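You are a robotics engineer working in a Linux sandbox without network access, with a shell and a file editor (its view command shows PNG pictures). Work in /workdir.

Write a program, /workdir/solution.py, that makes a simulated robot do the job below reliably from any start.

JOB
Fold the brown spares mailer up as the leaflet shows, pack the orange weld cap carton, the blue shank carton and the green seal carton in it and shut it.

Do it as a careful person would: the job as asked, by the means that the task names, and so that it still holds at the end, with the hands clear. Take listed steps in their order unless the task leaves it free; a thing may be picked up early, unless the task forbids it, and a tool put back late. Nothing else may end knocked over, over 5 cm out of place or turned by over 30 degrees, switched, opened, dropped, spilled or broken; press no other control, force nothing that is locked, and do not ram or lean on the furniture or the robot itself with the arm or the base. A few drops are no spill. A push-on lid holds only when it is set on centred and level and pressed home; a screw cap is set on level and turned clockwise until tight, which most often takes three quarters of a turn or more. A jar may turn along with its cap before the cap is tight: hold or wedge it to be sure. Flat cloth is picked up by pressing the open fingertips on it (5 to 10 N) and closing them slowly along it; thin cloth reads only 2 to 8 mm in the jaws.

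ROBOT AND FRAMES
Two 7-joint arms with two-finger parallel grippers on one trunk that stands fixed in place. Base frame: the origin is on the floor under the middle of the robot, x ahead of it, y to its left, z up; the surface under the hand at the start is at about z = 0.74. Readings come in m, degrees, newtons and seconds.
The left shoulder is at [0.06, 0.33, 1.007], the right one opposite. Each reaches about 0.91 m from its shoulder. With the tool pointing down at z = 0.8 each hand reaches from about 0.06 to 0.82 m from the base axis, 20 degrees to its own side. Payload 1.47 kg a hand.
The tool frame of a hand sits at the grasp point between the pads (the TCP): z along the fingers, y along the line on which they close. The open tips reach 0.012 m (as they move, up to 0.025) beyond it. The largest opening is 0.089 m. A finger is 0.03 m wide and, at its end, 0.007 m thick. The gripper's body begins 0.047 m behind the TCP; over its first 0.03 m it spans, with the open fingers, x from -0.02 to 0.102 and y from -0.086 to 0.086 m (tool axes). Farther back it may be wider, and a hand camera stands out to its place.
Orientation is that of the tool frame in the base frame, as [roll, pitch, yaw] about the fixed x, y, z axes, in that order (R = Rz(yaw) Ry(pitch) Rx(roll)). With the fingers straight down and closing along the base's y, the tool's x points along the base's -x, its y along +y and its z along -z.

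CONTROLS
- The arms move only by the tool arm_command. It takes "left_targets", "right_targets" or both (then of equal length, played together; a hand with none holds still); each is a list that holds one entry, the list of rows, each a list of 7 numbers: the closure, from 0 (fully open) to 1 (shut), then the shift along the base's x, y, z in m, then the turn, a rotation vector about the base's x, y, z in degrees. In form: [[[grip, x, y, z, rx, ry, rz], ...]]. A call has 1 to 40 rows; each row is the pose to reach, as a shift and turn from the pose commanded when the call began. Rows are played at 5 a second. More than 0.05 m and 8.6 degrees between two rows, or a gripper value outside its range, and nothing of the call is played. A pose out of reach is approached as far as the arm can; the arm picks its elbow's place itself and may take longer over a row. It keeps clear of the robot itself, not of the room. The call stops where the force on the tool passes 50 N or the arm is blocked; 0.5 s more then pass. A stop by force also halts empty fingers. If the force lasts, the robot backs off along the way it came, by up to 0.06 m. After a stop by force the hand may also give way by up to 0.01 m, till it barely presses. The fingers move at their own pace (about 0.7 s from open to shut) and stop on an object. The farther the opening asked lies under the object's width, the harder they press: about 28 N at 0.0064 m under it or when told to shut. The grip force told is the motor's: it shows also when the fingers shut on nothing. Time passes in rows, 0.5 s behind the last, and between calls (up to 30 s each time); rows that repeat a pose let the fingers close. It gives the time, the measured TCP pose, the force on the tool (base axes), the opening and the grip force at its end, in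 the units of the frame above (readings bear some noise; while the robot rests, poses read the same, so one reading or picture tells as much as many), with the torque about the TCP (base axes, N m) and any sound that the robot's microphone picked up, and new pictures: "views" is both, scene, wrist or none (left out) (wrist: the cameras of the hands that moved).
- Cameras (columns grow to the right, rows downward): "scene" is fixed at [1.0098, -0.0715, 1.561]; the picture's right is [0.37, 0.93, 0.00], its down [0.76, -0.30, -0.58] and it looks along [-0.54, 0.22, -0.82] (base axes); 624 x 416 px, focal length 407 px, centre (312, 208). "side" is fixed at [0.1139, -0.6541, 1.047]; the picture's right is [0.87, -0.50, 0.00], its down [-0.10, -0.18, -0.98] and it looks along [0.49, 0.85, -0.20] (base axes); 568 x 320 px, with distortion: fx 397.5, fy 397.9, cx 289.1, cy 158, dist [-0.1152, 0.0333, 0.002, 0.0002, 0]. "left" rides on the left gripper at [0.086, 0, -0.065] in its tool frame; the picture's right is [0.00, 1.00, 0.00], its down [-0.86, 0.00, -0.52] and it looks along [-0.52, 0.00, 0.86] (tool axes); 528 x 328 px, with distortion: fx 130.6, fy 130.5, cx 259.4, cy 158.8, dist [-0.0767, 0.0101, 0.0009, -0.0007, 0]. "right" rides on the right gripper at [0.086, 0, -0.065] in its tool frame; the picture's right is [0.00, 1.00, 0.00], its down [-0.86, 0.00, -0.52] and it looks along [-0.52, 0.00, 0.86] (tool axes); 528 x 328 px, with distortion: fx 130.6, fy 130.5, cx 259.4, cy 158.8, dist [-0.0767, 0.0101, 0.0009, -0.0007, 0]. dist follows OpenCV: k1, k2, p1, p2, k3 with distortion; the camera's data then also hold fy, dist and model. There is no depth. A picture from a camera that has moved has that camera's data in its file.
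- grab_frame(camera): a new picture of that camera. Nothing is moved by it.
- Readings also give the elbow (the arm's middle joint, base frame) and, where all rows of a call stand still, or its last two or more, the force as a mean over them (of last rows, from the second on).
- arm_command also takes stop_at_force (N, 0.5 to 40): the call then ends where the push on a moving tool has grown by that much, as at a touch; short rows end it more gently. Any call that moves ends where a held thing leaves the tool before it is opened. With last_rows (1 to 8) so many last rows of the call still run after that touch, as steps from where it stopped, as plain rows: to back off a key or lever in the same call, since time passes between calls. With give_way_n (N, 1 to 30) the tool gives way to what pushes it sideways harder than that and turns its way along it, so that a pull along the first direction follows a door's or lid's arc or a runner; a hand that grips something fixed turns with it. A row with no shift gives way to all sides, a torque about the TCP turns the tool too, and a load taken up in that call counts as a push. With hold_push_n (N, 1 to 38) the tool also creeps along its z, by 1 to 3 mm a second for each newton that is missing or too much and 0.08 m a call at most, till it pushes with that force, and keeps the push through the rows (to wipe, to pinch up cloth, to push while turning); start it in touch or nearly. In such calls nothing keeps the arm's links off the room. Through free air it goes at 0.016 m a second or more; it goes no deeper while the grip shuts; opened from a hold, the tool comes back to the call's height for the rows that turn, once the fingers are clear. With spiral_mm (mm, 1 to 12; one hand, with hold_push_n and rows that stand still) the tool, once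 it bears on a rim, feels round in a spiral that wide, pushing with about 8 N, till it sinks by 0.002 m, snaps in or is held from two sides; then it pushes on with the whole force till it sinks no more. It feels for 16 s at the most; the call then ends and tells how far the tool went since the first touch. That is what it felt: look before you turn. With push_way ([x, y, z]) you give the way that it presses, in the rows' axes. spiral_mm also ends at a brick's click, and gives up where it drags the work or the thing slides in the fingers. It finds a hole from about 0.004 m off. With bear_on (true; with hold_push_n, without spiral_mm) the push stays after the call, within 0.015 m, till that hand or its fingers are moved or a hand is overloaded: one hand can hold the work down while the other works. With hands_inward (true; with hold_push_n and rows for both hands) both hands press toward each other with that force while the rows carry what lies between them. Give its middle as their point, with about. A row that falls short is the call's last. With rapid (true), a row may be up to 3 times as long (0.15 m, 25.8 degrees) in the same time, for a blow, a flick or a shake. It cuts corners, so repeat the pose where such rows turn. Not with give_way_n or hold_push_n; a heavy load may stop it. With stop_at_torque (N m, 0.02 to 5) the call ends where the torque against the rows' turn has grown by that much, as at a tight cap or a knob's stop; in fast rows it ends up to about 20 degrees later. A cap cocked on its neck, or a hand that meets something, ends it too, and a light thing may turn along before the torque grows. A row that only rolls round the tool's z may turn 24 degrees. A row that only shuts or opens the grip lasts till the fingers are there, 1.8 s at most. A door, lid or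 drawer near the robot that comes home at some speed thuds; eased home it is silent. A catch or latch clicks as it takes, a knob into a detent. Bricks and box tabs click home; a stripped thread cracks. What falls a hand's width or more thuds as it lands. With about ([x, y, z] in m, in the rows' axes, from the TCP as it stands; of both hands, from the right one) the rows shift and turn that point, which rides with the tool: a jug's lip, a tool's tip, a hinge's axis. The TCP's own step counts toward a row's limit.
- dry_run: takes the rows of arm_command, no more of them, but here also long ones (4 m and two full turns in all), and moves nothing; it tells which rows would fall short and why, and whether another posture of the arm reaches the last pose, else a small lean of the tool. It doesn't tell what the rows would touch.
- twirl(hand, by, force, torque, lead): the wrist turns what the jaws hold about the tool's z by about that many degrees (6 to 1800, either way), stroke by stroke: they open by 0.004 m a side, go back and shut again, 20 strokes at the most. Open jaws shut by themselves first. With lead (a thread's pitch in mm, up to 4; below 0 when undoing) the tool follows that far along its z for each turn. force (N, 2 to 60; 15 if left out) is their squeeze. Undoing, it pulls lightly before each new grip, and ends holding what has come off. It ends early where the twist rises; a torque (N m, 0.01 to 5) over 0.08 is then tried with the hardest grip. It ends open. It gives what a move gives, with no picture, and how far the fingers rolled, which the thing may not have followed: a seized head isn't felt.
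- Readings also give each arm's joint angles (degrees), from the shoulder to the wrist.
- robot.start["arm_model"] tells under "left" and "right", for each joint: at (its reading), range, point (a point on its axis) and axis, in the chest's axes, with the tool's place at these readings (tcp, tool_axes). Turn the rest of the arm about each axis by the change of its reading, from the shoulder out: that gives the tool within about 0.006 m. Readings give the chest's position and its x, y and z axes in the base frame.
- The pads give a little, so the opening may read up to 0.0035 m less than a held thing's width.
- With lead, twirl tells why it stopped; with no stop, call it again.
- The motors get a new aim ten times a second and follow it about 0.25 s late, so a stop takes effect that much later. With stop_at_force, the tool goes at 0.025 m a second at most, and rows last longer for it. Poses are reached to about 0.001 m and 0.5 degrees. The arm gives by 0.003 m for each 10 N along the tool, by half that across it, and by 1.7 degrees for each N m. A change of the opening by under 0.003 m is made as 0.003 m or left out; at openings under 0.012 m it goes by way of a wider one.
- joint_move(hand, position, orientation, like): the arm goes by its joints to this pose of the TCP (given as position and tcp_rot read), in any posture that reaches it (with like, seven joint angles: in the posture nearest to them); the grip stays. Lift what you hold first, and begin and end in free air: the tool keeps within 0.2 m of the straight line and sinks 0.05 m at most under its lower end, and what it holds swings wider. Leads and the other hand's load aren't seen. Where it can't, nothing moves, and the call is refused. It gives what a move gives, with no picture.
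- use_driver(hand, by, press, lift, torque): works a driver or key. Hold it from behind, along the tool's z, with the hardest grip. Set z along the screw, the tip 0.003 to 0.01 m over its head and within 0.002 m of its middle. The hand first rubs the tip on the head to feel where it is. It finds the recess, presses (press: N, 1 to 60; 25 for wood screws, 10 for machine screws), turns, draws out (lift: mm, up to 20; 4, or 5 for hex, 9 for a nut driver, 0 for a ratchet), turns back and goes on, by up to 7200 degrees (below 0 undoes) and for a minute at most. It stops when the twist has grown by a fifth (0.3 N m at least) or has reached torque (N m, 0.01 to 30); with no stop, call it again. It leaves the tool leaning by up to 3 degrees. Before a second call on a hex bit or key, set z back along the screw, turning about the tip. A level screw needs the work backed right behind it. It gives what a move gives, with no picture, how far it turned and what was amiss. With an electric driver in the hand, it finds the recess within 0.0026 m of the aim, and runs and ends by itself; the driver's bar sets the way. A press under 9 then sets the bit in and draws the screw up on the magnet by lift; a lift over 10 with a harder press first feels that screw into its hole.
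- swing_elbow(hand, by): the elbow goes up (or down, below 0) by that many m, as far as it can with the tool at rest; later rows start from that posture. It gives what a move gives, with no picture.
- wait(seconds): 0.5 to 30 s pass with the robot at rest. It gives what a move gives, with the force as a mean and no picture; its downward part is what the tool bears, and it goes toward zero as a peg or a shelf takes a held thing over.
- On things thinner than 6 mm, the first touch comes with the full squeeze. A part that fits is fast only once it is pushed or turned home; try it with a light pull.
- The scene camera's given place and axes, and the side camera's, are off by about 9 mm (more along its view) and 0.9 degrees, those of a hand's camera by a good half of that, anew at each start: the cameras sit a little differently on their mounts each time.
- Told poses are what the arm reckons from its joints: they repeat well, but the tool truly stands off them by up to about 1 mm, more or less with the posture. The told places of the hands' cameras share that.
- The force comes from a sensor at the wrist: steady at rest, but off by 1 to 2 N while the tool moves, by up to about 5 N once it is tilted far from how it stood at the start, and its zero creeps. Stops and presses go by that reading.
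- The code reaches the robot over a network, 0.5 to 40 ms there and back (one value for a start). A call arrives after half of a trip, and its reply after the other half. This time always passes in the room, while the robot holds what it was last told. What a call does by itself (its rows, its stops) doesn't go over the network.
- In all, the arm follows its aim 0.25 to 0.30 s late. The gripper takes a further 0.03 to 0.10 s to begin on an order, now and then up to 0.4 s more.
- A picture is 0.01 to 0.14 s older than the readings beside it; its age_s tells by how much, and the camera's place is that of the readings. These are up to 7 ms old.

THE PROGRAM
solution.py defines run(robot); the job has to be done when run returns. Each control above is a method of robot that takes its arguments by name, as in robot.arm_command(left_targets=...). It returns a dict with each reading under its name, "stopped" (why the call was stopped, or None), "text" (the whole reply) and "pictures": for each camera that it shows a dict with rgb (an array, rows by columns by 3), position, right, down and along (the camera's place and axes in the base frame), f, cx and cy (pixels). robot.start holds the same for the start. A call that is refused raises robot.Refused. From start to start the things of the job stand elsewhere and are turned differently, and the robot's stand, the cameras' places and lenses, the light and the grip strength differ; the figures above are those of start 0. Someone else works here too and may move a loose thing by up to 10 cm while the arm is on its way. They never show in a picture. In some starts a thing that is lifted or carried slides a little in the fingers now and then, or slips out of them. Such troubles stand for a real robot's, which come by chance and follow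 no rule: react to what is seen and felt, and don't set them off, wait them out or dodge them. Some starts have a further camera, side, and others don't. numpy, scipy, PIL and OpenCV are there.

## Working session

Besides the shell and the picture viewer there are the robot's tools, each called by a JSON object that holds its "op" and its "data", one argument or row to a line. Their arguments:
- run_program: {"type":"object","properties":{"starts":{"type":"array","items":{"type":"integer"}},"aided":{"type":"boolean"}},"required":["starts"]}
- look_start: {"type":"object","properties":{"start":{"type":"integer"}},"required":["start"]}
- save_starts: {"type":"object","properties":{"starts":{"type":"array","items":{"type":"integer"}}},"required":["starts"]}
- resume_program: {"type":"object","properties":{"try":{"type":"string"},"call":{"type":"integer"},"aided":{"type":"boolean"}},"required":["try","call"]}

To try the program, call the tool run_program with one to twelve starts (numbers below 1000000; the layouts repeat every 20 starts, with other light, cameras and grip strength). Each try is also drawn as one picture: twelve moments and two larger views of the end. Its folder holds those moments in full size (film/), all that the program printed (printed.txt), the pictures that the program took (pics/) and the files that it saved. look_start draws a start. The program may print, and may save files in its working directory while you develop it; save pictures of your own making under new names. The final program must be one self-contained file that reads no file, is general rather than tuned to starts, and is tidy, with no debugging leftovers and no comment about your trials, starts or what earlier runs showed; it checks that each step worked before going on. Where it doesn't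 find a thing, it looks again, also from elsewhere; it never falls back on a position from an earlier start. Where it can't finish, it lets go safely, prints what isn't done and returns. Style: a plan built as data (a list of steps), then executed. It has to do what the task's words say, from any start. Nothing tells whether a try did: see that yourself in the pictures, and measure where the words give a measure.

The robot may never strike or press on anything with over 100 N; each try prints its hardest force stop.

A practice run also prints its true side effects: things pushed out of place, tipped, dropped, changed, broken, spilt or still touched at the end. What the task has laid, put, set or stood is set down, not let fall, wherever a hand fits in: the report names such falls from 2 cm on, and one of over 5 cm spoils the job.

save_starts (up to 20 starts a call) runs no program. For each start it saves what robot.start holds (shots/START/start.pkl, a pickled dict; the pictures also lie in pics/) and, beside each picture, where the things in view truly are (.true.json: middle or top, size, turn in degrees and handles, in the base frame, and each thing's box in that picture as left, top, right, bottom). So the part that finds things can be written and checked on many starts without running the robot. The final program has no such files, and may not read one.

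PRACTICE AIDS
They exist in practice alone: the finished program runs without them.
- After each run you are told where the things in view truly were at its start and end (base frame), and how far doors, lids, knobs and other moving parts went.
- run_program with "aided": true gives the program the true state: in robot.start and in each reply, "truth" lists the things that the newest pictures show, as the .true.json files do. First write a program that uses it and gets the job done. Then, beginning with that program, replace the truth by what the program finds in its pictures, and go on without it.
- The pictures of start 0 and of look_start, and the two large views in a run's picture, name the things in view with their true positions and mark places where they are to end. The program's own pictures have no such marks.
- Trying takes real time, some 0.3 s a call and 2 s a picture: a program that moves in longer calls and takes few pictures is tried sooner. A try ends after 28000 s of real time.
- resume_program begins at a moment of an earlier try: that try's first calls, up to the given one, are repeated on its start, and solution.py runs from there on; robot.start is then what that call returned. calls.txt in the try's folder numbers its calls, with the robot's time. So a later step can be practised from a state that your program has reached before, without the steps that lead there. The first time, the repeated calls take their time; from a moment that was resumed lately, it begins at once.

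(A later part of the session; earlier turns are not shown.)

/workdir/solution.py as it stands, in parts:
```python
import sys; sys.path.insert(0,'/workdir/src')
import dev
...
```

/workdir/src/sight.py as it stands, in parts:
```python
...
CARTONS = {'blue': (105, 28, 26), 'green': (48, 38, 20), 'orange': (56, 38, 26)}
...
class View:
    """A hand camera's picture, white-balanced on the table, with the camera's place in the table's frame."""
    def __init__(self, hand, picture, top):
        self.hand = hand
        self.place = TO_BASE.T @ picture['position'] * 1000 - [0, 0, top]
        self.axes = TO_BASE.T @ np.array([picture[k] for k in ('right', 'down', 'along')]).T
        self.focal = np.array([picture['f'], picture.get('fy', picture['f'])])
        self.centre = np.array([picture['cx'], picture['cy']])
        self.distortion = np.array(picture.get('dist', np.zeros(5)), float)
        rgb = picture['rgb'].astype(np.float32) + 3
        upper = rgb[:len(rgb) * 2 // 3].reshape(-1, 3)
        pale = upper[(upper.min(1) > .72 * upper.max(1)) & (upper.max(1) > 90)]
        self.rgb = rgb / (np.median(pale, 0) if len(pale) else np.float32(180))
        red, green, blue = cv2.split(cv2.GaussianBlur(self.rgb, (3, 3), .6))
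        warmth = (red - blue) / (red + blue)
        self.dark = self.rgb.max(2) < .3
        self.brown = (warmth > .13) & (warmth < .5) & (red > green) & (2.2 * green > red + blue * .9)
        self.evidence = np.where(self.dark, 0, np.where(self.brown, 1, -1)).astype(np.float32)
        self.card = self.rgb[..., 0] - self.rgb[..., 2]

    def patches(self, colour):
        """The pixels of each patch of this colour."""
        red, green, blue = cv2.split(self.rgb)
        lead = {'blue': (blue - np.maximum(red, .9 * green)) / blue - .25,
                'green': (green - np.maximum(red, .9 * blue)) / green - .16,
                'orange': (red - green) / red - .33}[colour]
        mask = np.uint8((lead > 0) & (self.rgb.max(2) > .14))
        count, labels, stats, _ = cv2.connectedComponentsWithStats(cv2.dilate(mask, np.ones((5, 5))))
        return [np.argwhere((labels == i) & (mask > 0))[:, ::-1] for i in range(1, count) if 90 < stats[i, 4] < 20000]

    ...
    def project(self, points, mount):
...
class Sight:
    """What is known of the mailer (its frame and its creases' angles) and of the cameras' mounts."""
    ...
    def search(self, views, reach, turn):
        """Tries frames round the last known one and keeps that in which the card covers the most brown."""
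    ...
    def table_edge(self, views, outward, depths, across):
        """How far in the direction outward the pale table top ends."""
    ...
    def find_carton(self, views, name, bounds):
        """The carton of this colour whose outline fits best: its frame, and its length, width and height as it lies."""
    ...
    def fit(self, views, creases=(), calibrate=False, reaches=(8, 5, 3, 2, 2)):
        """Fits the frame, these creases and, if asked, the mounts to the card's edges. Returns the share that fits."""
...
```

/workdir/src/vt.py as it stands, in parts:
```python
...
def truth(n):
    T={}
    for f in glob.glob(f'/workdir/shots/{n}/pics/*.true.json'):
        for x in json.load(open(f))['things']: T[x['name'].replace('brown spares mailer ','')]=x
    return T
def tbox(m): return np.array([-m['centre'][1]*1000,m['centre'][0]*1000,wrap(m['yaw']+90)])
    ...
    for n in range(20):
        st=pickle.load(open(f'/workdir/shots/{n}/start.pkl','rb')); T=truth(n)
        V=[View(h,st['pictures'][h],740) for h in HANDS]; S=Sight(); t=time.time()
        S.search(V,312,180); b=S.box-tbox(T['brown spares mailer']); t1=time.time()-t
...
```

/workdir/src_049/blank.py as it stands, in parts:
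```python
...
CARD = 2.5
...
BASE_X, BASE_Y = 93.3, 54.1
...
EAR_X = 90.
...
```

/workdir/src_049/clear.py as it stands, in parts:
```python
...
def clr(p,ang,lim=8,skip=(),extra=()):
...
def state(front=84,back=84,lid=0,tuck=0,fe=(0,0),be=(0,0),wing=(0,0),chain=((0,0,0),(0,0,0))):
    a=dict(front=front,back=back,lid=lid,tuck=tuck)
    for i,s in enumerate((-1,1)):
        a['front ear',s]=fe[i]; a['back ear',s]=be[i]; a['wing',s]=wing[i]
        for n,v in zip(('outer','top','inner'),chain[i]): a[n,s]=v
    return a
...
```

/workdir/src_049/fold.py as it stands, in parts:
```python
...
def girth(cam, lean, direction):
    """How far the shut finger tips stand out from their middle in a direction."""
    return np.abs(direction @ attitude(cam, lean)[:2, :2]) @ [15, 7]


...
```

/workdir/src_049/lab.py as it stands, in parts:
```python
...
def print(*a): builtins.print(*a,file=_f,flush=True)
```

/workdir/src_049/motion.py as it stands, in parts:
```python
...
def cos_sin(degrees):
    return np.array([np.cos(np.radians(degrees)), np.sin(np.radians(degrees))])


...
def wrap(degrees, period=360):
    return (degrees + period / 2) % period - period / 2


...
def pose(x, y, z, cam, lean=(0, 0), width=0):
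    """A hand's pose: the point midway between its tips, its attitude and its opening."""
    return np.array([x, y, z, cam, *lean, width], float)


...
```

View /workdir/v/m.png

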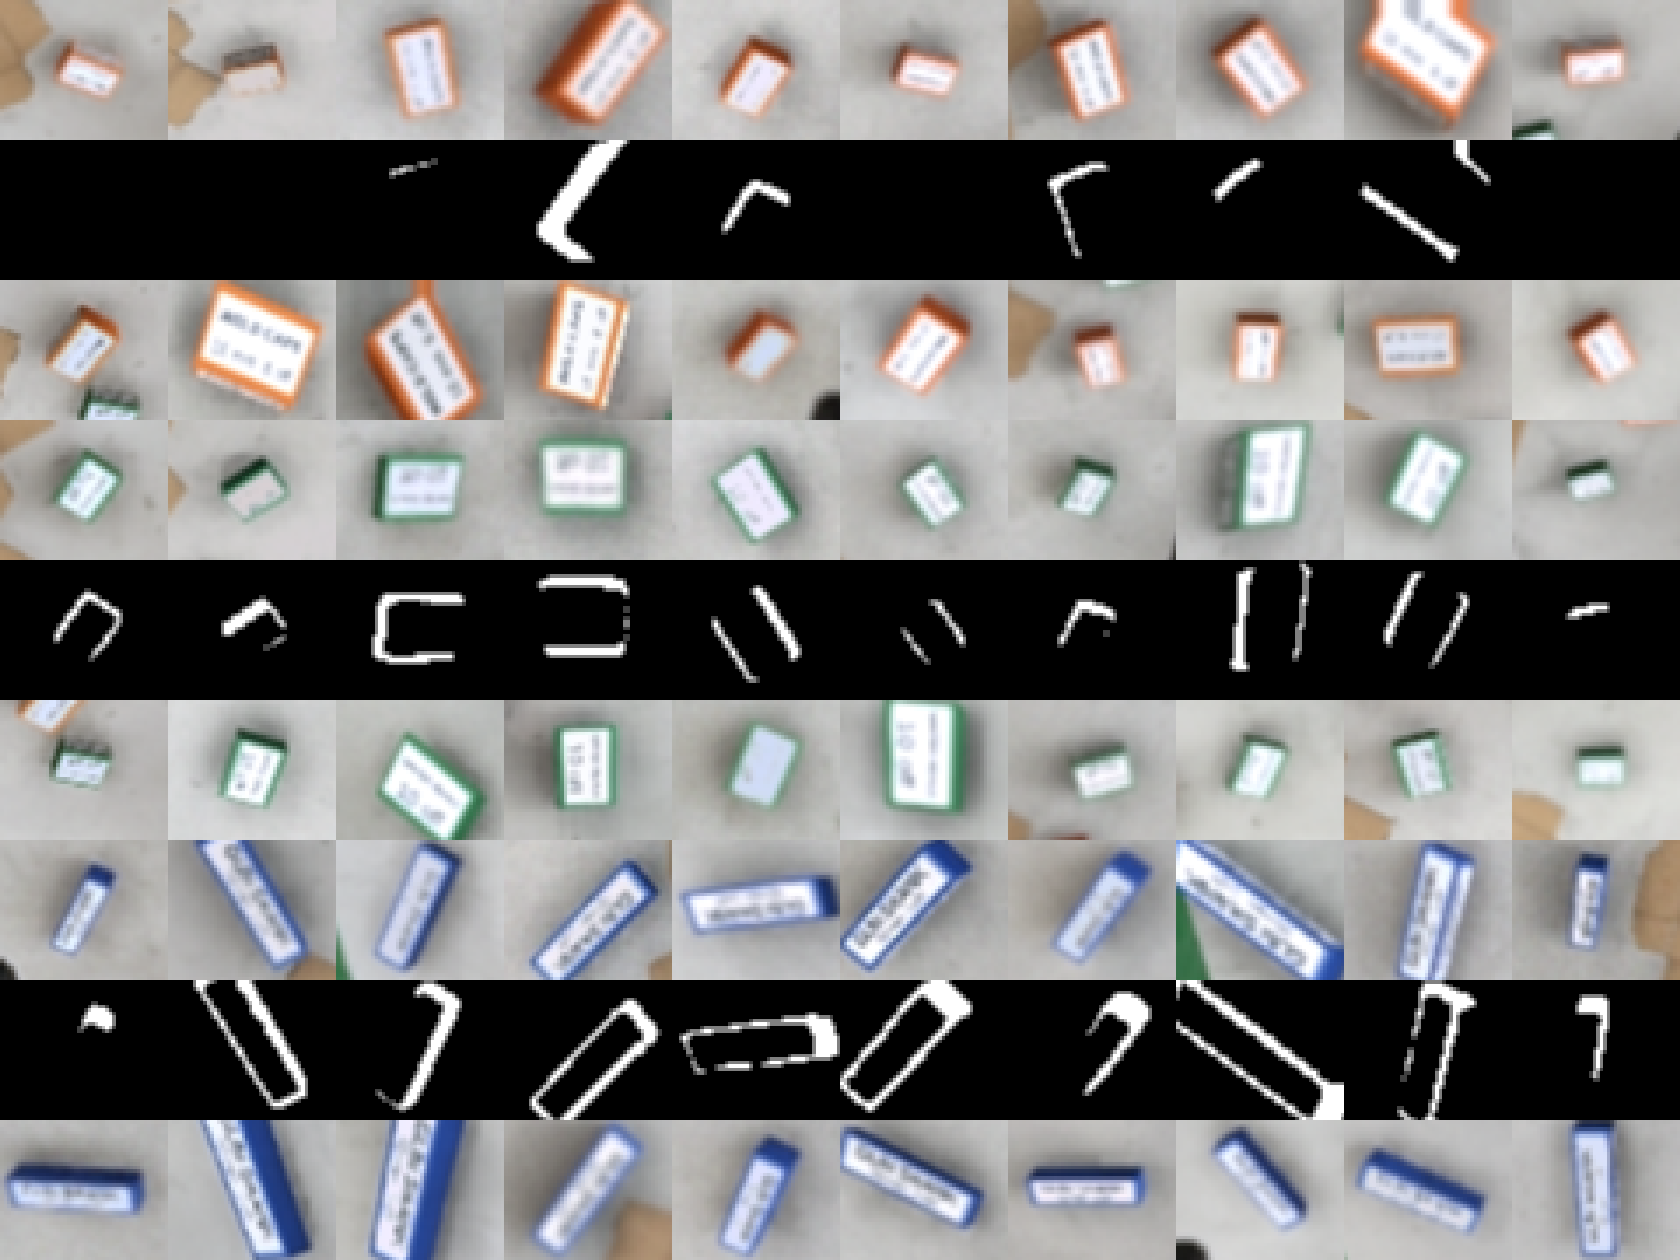

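```bash
cd /workdir/src; cat > /tmp/t.py <<'E'
import sys; sys.path.insert(0,'/workdir/src')
from vt import *
NM={'blue':'blue shank carton','green':'green seal carton','orange':'orange weld cap carton','brown':'brown spares mailer'}
C={'blue':(255,0,0),'green':(0,150,0),'orange':(0,120,255),'brown':(0,0,0)}
im=np.full((700,800,3),255,np.uint8); px=lambda a,b:(int(300+a*500),int(300-b*500))
for t in np.arange(-.8,1,.1):
    c=(150,150,150) if abs(t)<.01 else (225,225,225)
    cv2.line(im,px(t,-1),px(t,1),c); cv2.line(im,px(-1,t),px(1,t),c); cv2.putText(im,f'{t:.1f}',(px(t,0)[0]-10,695),0,.35,0); cv2.putText(im,f'{t:.1f}',(0,px(0,t)[1]+4),0,.35,0)
for c in NM:
  for n in range(20):
        st=pickle.load(open(f'/workdir/shots/{n}/start.pkl','rb')); T=truth(n)
        h='right' if c=='blue' else 'left'; v=View(h,st['pictures'][h],740)
        p=np.int32(v.project(np.r_[tbox(T[NM[c]])[:2],13],np.zeros(6)))
        a=v.rgb[max(0,p[1]-9):p[1]+9,p[0]-9:p[0]+9].reshape(-1,3); s=a.sum(1)/3+.15
        for u,w in zip((a[:,0]-a[:,1])/s,(a[:,1]-a[:,2])/s): cv2.circle(im,px(u,w),0,C[c])
cv2.imwrite('/workdir/v/m.png',im)
E
python3 /tmp/t.py
```

```text
(no output)
```

View /workdir/v/m.png

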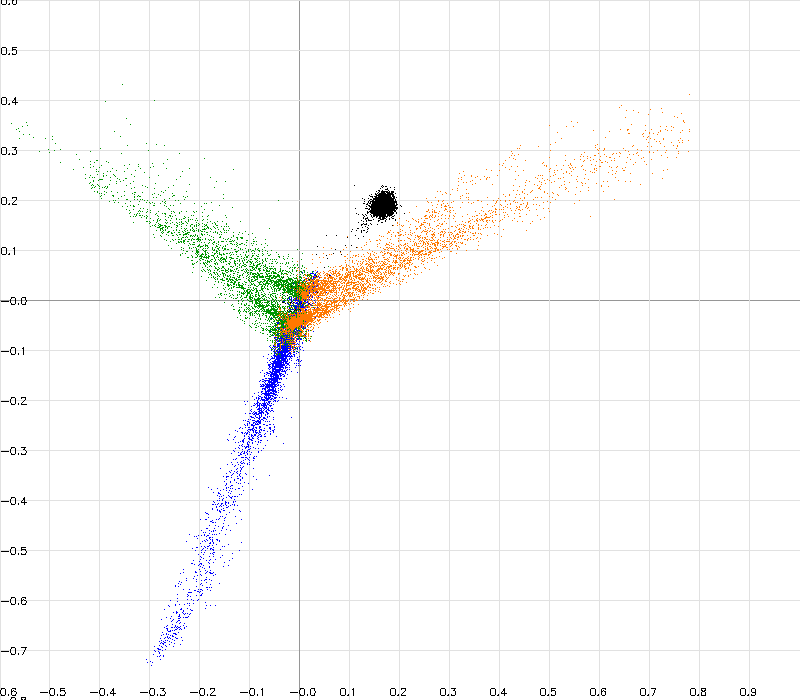

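```bash
cd /workdir/src; python3 - <<'E'
s=open('sight.py').read()
i=s.index("        red, green, blue = cv2.split(cv2.Gauss"); j=s.index("        self.evidence =")
s=s[:i]+'''        red, green, blue = cv2.split(cv2.GaussianBlur(self.rgb, (3, 3), .6))
        level = (red + green + blue) / 3 + .15
        rosy, sunny = (red - green) / level, (green - blue) / level
        self.dark = self.rgb.max(2) < .3
        self.brown = (rosy + sunny > .17) & (sunny > .7 * rosy) & (sunny < 2.2 * rosy)
        self.colours = {'orange': (rosy > .07) & (rosy - 1.2 * sunny > .055) & (sunny > -.02),
                        'green': (rosy < -.07) & (sunny > -.02), 'blue': (sunny < -.17) & (rosy < 0)}
'''+s[j:]
i=s.index("        red, green, blue = cv2.split(self.rgb)"); j=s.index("        count, labels")
s=s[:i]+"        mask = cv2.filter2D(np.uint8(self.colours[colour]), -1, np.ones((3, 3))) * self.colours[colour] > 2\n"+s[j:]
s=s.replace("cv2.dilate(mask, np.ones((5, 5)))","cv2.dilate(np.uint8(mask), np.ones((5, 5)))").replace("(labels == i) & (mask > 0)","(labels == i) & mask")
open('sight.py','w').write(s)
E
cat > /tmp/t.py <<'E'
import sys; sys.path.insert(0,'/workdir/src')
from vt import *
NM={'blue':'blue shank carton','green':'green seal carton','orange':'orange weld cap carton'}
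for n in range(20):
    st=pickle.load(open(f'/workdir/shots/{n}/start.pkl','rb')); T=truth(n)
    V=[View(h,st['pictures'][h],740) for h in HANDS]; S=Sight()
    S.search(V,300,180); q=S.fit(V,calibrate=True,reaches=(8,8,5,3,2,2)); t=time.time()
    e=-S.table_edge(V,(0,-1),np.arange(-480.,-150),np.arange(-400.,300,5)); r=S.table_edge(V,(1,0),np.arange(250.,700),np.arange(e+10,e+350,5))
    o=''
    for c in CARTONS:
        f=S.find_carton(V,c,([-600,e-10],[r+10,e+480]))
        if f is None: o+=f' {c} none'; continue
        d=f[1]-tbox(T[NM[c]])-[*(S.box-tbox(T['brown spares mailer']))[:2],0]; d[2]=wrap(d[2],180)
        o+=f' {c[0]} {f[0]:.1f} {d}'+('' if tuple(f[2])==CARTONS[c] else str(f[2]))
    print(n,f'q={q:.2f} {S.miss.mean():.2f}',o.replace('  ',' '))
E
python3 /tmp/t.py
```

```text
0 q=1.00 0.03  b 6.4 [-3.2 -2.8 -1.8] g 2.0 [-0.7 -0.2 -0.2] o 2.7 [ 0.2 0.3 -3.7]
1 q=0.99 0.04  b 2.0 [ 0. -1.4 0.7] g 2.1 [-0.9 1.3 3.7] o 4.7 [ 3.2 1. -9.5]
2 q=0.99 0.04  b 3.3 [-0.4 1.6 0.8] g 1.6 [ 0.4 -1.9 -1.6] o 1.6 [ 0.6 -2.2 0.8]
3 q=0.98 0.06  b 1.8 [-2.6 -0.3 -0.1] g 1.7 [-1.2 -0.7 -0.8] o 1.7 [-0.3 -1.4 0.6]
4 q=0.96 0.07  b 2.8 [-0.6 -1.3 1. ] g 1.6 [-1.7 1.3 0.8] o 2.1 [-0.2 1. -5.4]
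5 q=1.01 0.05  b 1.9 [-1.7 -0.3 -0.1] g 1.7 [-0.7 1.3 0.6] o 1.9 [ 2.4 -0.2 0.5]
6 q=0.97 0.06  b 5.1 [-9. -2.1 3.9] g 2.3 [-0.9 1.5 -0.7] o 1.8 [-0.6 1.1 -0.9]
7 q=0.97 0.02  b 1.5 [-0.3 1. -0.2] g 2.4 [3.4 2.5 3.4][48 20 38] o 1.7 [ 1.7 0.2 -1.6]
8 q=1.00 0.03  b 2.4 [-0.7 0.1 -0.6] g 1.6 [-0.3 -1.  0.3] o 1.5 [ 0. -0.9 -1. ]
9 q=0.99 0.04  b 4.2 [-3.7 -2.  2.1] g 5.4 [ 4.7 0.1 70.4] o 2.8 [ 1.5 3.6 -4.1]
10 q=0.99 0.06  b 3.2 [-0.8 0.6 0.2] g 3.5 [ 0.9 -0.5 -4.4] o 8.6 [ 5.6 -1.7 51. ]
11 q=1.00 0.02  b 1.7 [-1.7 -2.6 -2.2] g 1.8 [ 1.  1.9 -2.4] o 1.4 [ 0.9 1.7 -1.8]
12 q=1.00 0.02  b 1.7 [-2.2 1.8 -1.4] g 1.5 [-1.9 0.5 -1.5] o 1.5 [-0.6 -0.3 1.7]
13 q=0.99 0.07  b 1.3 [-1.7 1.9 -0.4] g 1.7 [ 0.2 -2.7 0.5] o 2.3 [ 1. -0.8 -1.5]
14 q=0.97 0.03  b 4.9 [-7.4 0.6 1. ] g 1.7 [-0.8 -0.5 0.1] o 3.7 [ 7.5 -3.2 46.8]
15 q=1.00 0.05  b 2.0 [-0.9 -1.6 0.5] g 1.3 [-1.5 1.  0.1] o 1.9 [-0.6 1. -1.5]
16 q=1.01 0.04  b 3.2 [ 0. -1.2 -1.3] g 4.9 [ 2.9 -0.5 -5.4] o 2.6 [ 0.9 0.9 -2.9]
17 q=0.99 0.06  b 5.3 [-3.5 -3.1 -3.1] g 2.5 [-3.  2.9 1.9] o 3.0 [-1.8 0.9 0.4]
18 q=1.00 0.03  b 2.9 [-3.8 1.9 2. ] g 2.3 [-1.5 -3.1 2. ] o 1.8 [ 2.7 -1.6 -0.9]
19 q=0.99 0.03  b 3.3 [-0.9 -0.4 1. ] g 2.4 [ 0.2 0. -1.2] o 2.0 [ 2.1 -0.3 0. ]
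```

```bash
cd /workdir/src; cat > /tmp/w.py <<'E'
import sys; sys.path.insert(0,'/workdir/src')
from clear import *
from fold import *
def pushed(end, angle, cam, lean):
    along, normal = cos_sin(angle) * [1, -end], cos_sin(angle - 90) * [1, -end]
    spot = np.interp(angle, [0, 90], [41, 34]) * along + (girth(cam, lean, normal) + CARD / 2) * normal
    return pose(*spot + [EAR_X, end * (BASE_Y + 3)], 24, cam, lean)
for cam,lx,ly in ((0,32,-22),(-15,32,-20),(-25,30,-18)):
  print(cam,lx,ly)
  for bw in (80,90):
    for a in (0,24,48,72,108,144):
        p=pushed(1,a,cam,(lx,np.interp(a,[0,70],[0,ly])))
        print('  ',bw,a,p[:3],clr(p,state(85,bw,0,0,(0,0),(0,a)),10))
for a in (0,24,48,72,108,144):
    p=pushed(-1,a,25,(0,-8)); print('f',a,p[:3],clr(p,state(85,88,0,0,(0,a),(0,85)),12))
E
python3 /tmp/w.py; grep -A4 fold_ears ../runs/035*/log.txt | cut -c1-230 | sed 's/  */ /g'
```

```text
0 32 -22
   80 0 [131.   65.3  24. ] tip/back ear+:-1
   80 24 [131.2  53.4  24. ] tip/back ear+:-1
   80 48 [127.1  40.3  24. ] tip/back ear+:-1
   80 72 [116.7  28.5  24. ] tip/back ear+:-0
   80 108 [93.  20.4 24. ] tip/back ear+:1
   80 144 [69.7 27.1 24. ] tip/back ear+:2
   90 0 [131.   65.3  24. ] tip/back ear+:-0
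   90 24 [131.2  53.4  24. ] tip/back ear+:-1
   90 48 [127.1  40.3  24. ] tip/back ear+:1
   90 72 [116.7  28.5  24. ] tip/back ear+:1
   90 108 [93.  20.4 24. ] tip/back ear+:-1 knuckle/wing+:9
   90 144 [69.7 27.1 24. ] body/lid:9 tip/back ear+:-1 knuckle/wing+:1 body/wing+:2
-15 32 -20
   80 0 [131.  69.  24.] tip/back ear+:-1
   80 24 [129.8  50.3  24. ] tip/back ear+:-1
   80 48 [125.5  38.9  24. ] tip/back ear+:-1
   80 72 [116.1  28.4  24. ] tip/back ear+:-1
   80 108 [92.2 20.6 24. ] tip/back ear+:1
   80 144 [70.8 25.7 24. ] body/front ear+:10 tip/back ear+:2
   90 0 [131.  69.  24.] tip/back ear+:0
   90 24 [129.8  50.3  24. ] tip/back ear+:-1
   90 48 [125.5  38.9  24. ] tip/back ear+:0
   90 72 [116.1  28.4  24. ] tip/back ear+:1
   90 108 [92.2 20.6 24. ] tip/back ear+:-1 knuckle/wing+:8 body/wing+:3
   90 144 [70.8 25.7 24. ] body/front ear+:10 tip/back ear+:-1 knuckle/wing+:-1 body/wing+:-1
-25 30 -18
   80 0 [131.  71.  24.] tip/back ear+:-1
   80 24 [129.4  49.3  24. ] tip/back ear+:-1
   80 48 [124.2  37.8  24. ] tip/back ear+:-1
   80 72 [115.5  28.2  24. ] tip/back ear+:-1
   80 108 [93.3 20.3 24. ] tip/back ear+:1
   80 144 [71.4 24.8 24. ] tip/back ear+:2
   90 0 [131.  71.  24.] tip/back ear+:-0 body/wing+:9
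   90 24 [129.4  49.3  24. ] tip/back ear+:-1
   90 48 [124.2  37.8  24. ] tip/back ear+:-0
   90 72 [115.5  28.2  24. ] tip/back ear+:1
   90 108 [93.3 20.3 24. ] tip/back ear+:-1 body/wing+:6
   90 144 [71.4 24.8 24. ] tip/back ear+:-1 knuckle/wing+:-1 body/wing+:-1
f 0 [131.  -70.9  24. ] tip/front ear+:-1
f 24 [129.2 -48.9  24. ] tip/front ear+:-1
f 48 [125.  -38.5  24. ] tip/front ear+:-1
f 72 [117.1 -28.7  24. ] tip/front ear+:-1
f 108 [ 95.7 -19.5  24. ] tip/front ear+:-1 tip/back ear+:11
f 144 [ 72.9 -22.8  24. ] tip/front ear+:-1
== 8 fold_ears [1] @50
[57] pressed d[ 0. -1. 0.] t0 bw=82 lbe=-10 lfe=-17 rbe=143 rfe=-17 | l e[2. 3.2 9. ] F[ 2.9 -3.1 22.8] w84 q3=4 r e[ 1. -0.4 -0. ] F[-0.2 -0.1 0. ] w0 q3=70
[62] pressed d[-1. 2. 0.] t0 fw=81 lbe=-10 lfe=-17 rbe=84 rfe=147 | l e[1.6 3.8 9. ] F[ 2.5 -2.4 22.4] w84 q3=4 r e[ 0.8 -0.5 0.1] F[0.1 0.6 0.1] w0 q3=150
 stop 64 stopped in row 2 (left hand): the held thing left the tool; the commanded pose is now the measured one
[66] end d[-1. 1. 0.] t0 lbe=-10 lfe=-17 rfe=86 | l e[-0.6 -0.3 0.1] F[ 0.8 0.3 -0.2] w80 q3=2 r e[ 0.7 -0.6 -0.4] F[0.4 0.1 0.3] w0 q3=131
== 9 fold_ears [-1] @66
[73] pressed d[-1. 1. 1.] t0 bw=82 lbe=142 lfe=-17 rbe=84 rfe=86 | l e[-0.7 -0.8 -0.2] F[0.6 0.5 0.2] w0 q3=-122 r e[-2.2 2.8 9.1] F[-1.8 -2.3 22.4] w84 q3=151
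[78] pressed d[-1. 2. 0.] t0 bw=80 fw=81 lbe=83 lfe=146 rbe=84 rfe=86 | l e[-0.4 -0. 0.3] F[-0.2 0.7 0.1] w0 q3=12 r e[-2. 3. 9.1] F[-1.8 -2. 22.4] w84 q3=151
 stop 80 stopped in row 2 (right hand): the held thing left the tool; the commanded pose is now the measured one
[82] end d[0. 1. 0.] t0 lbe=83 rbe=84 rfe=86 | l e[ 0.2 0.2 -0.6] F[ 0.7 -0.2 0.3] w0 q3=-6 r e[-0.2 0.2 0. ] F[-0.3 0.3 -0.2] w80 q3=145
```

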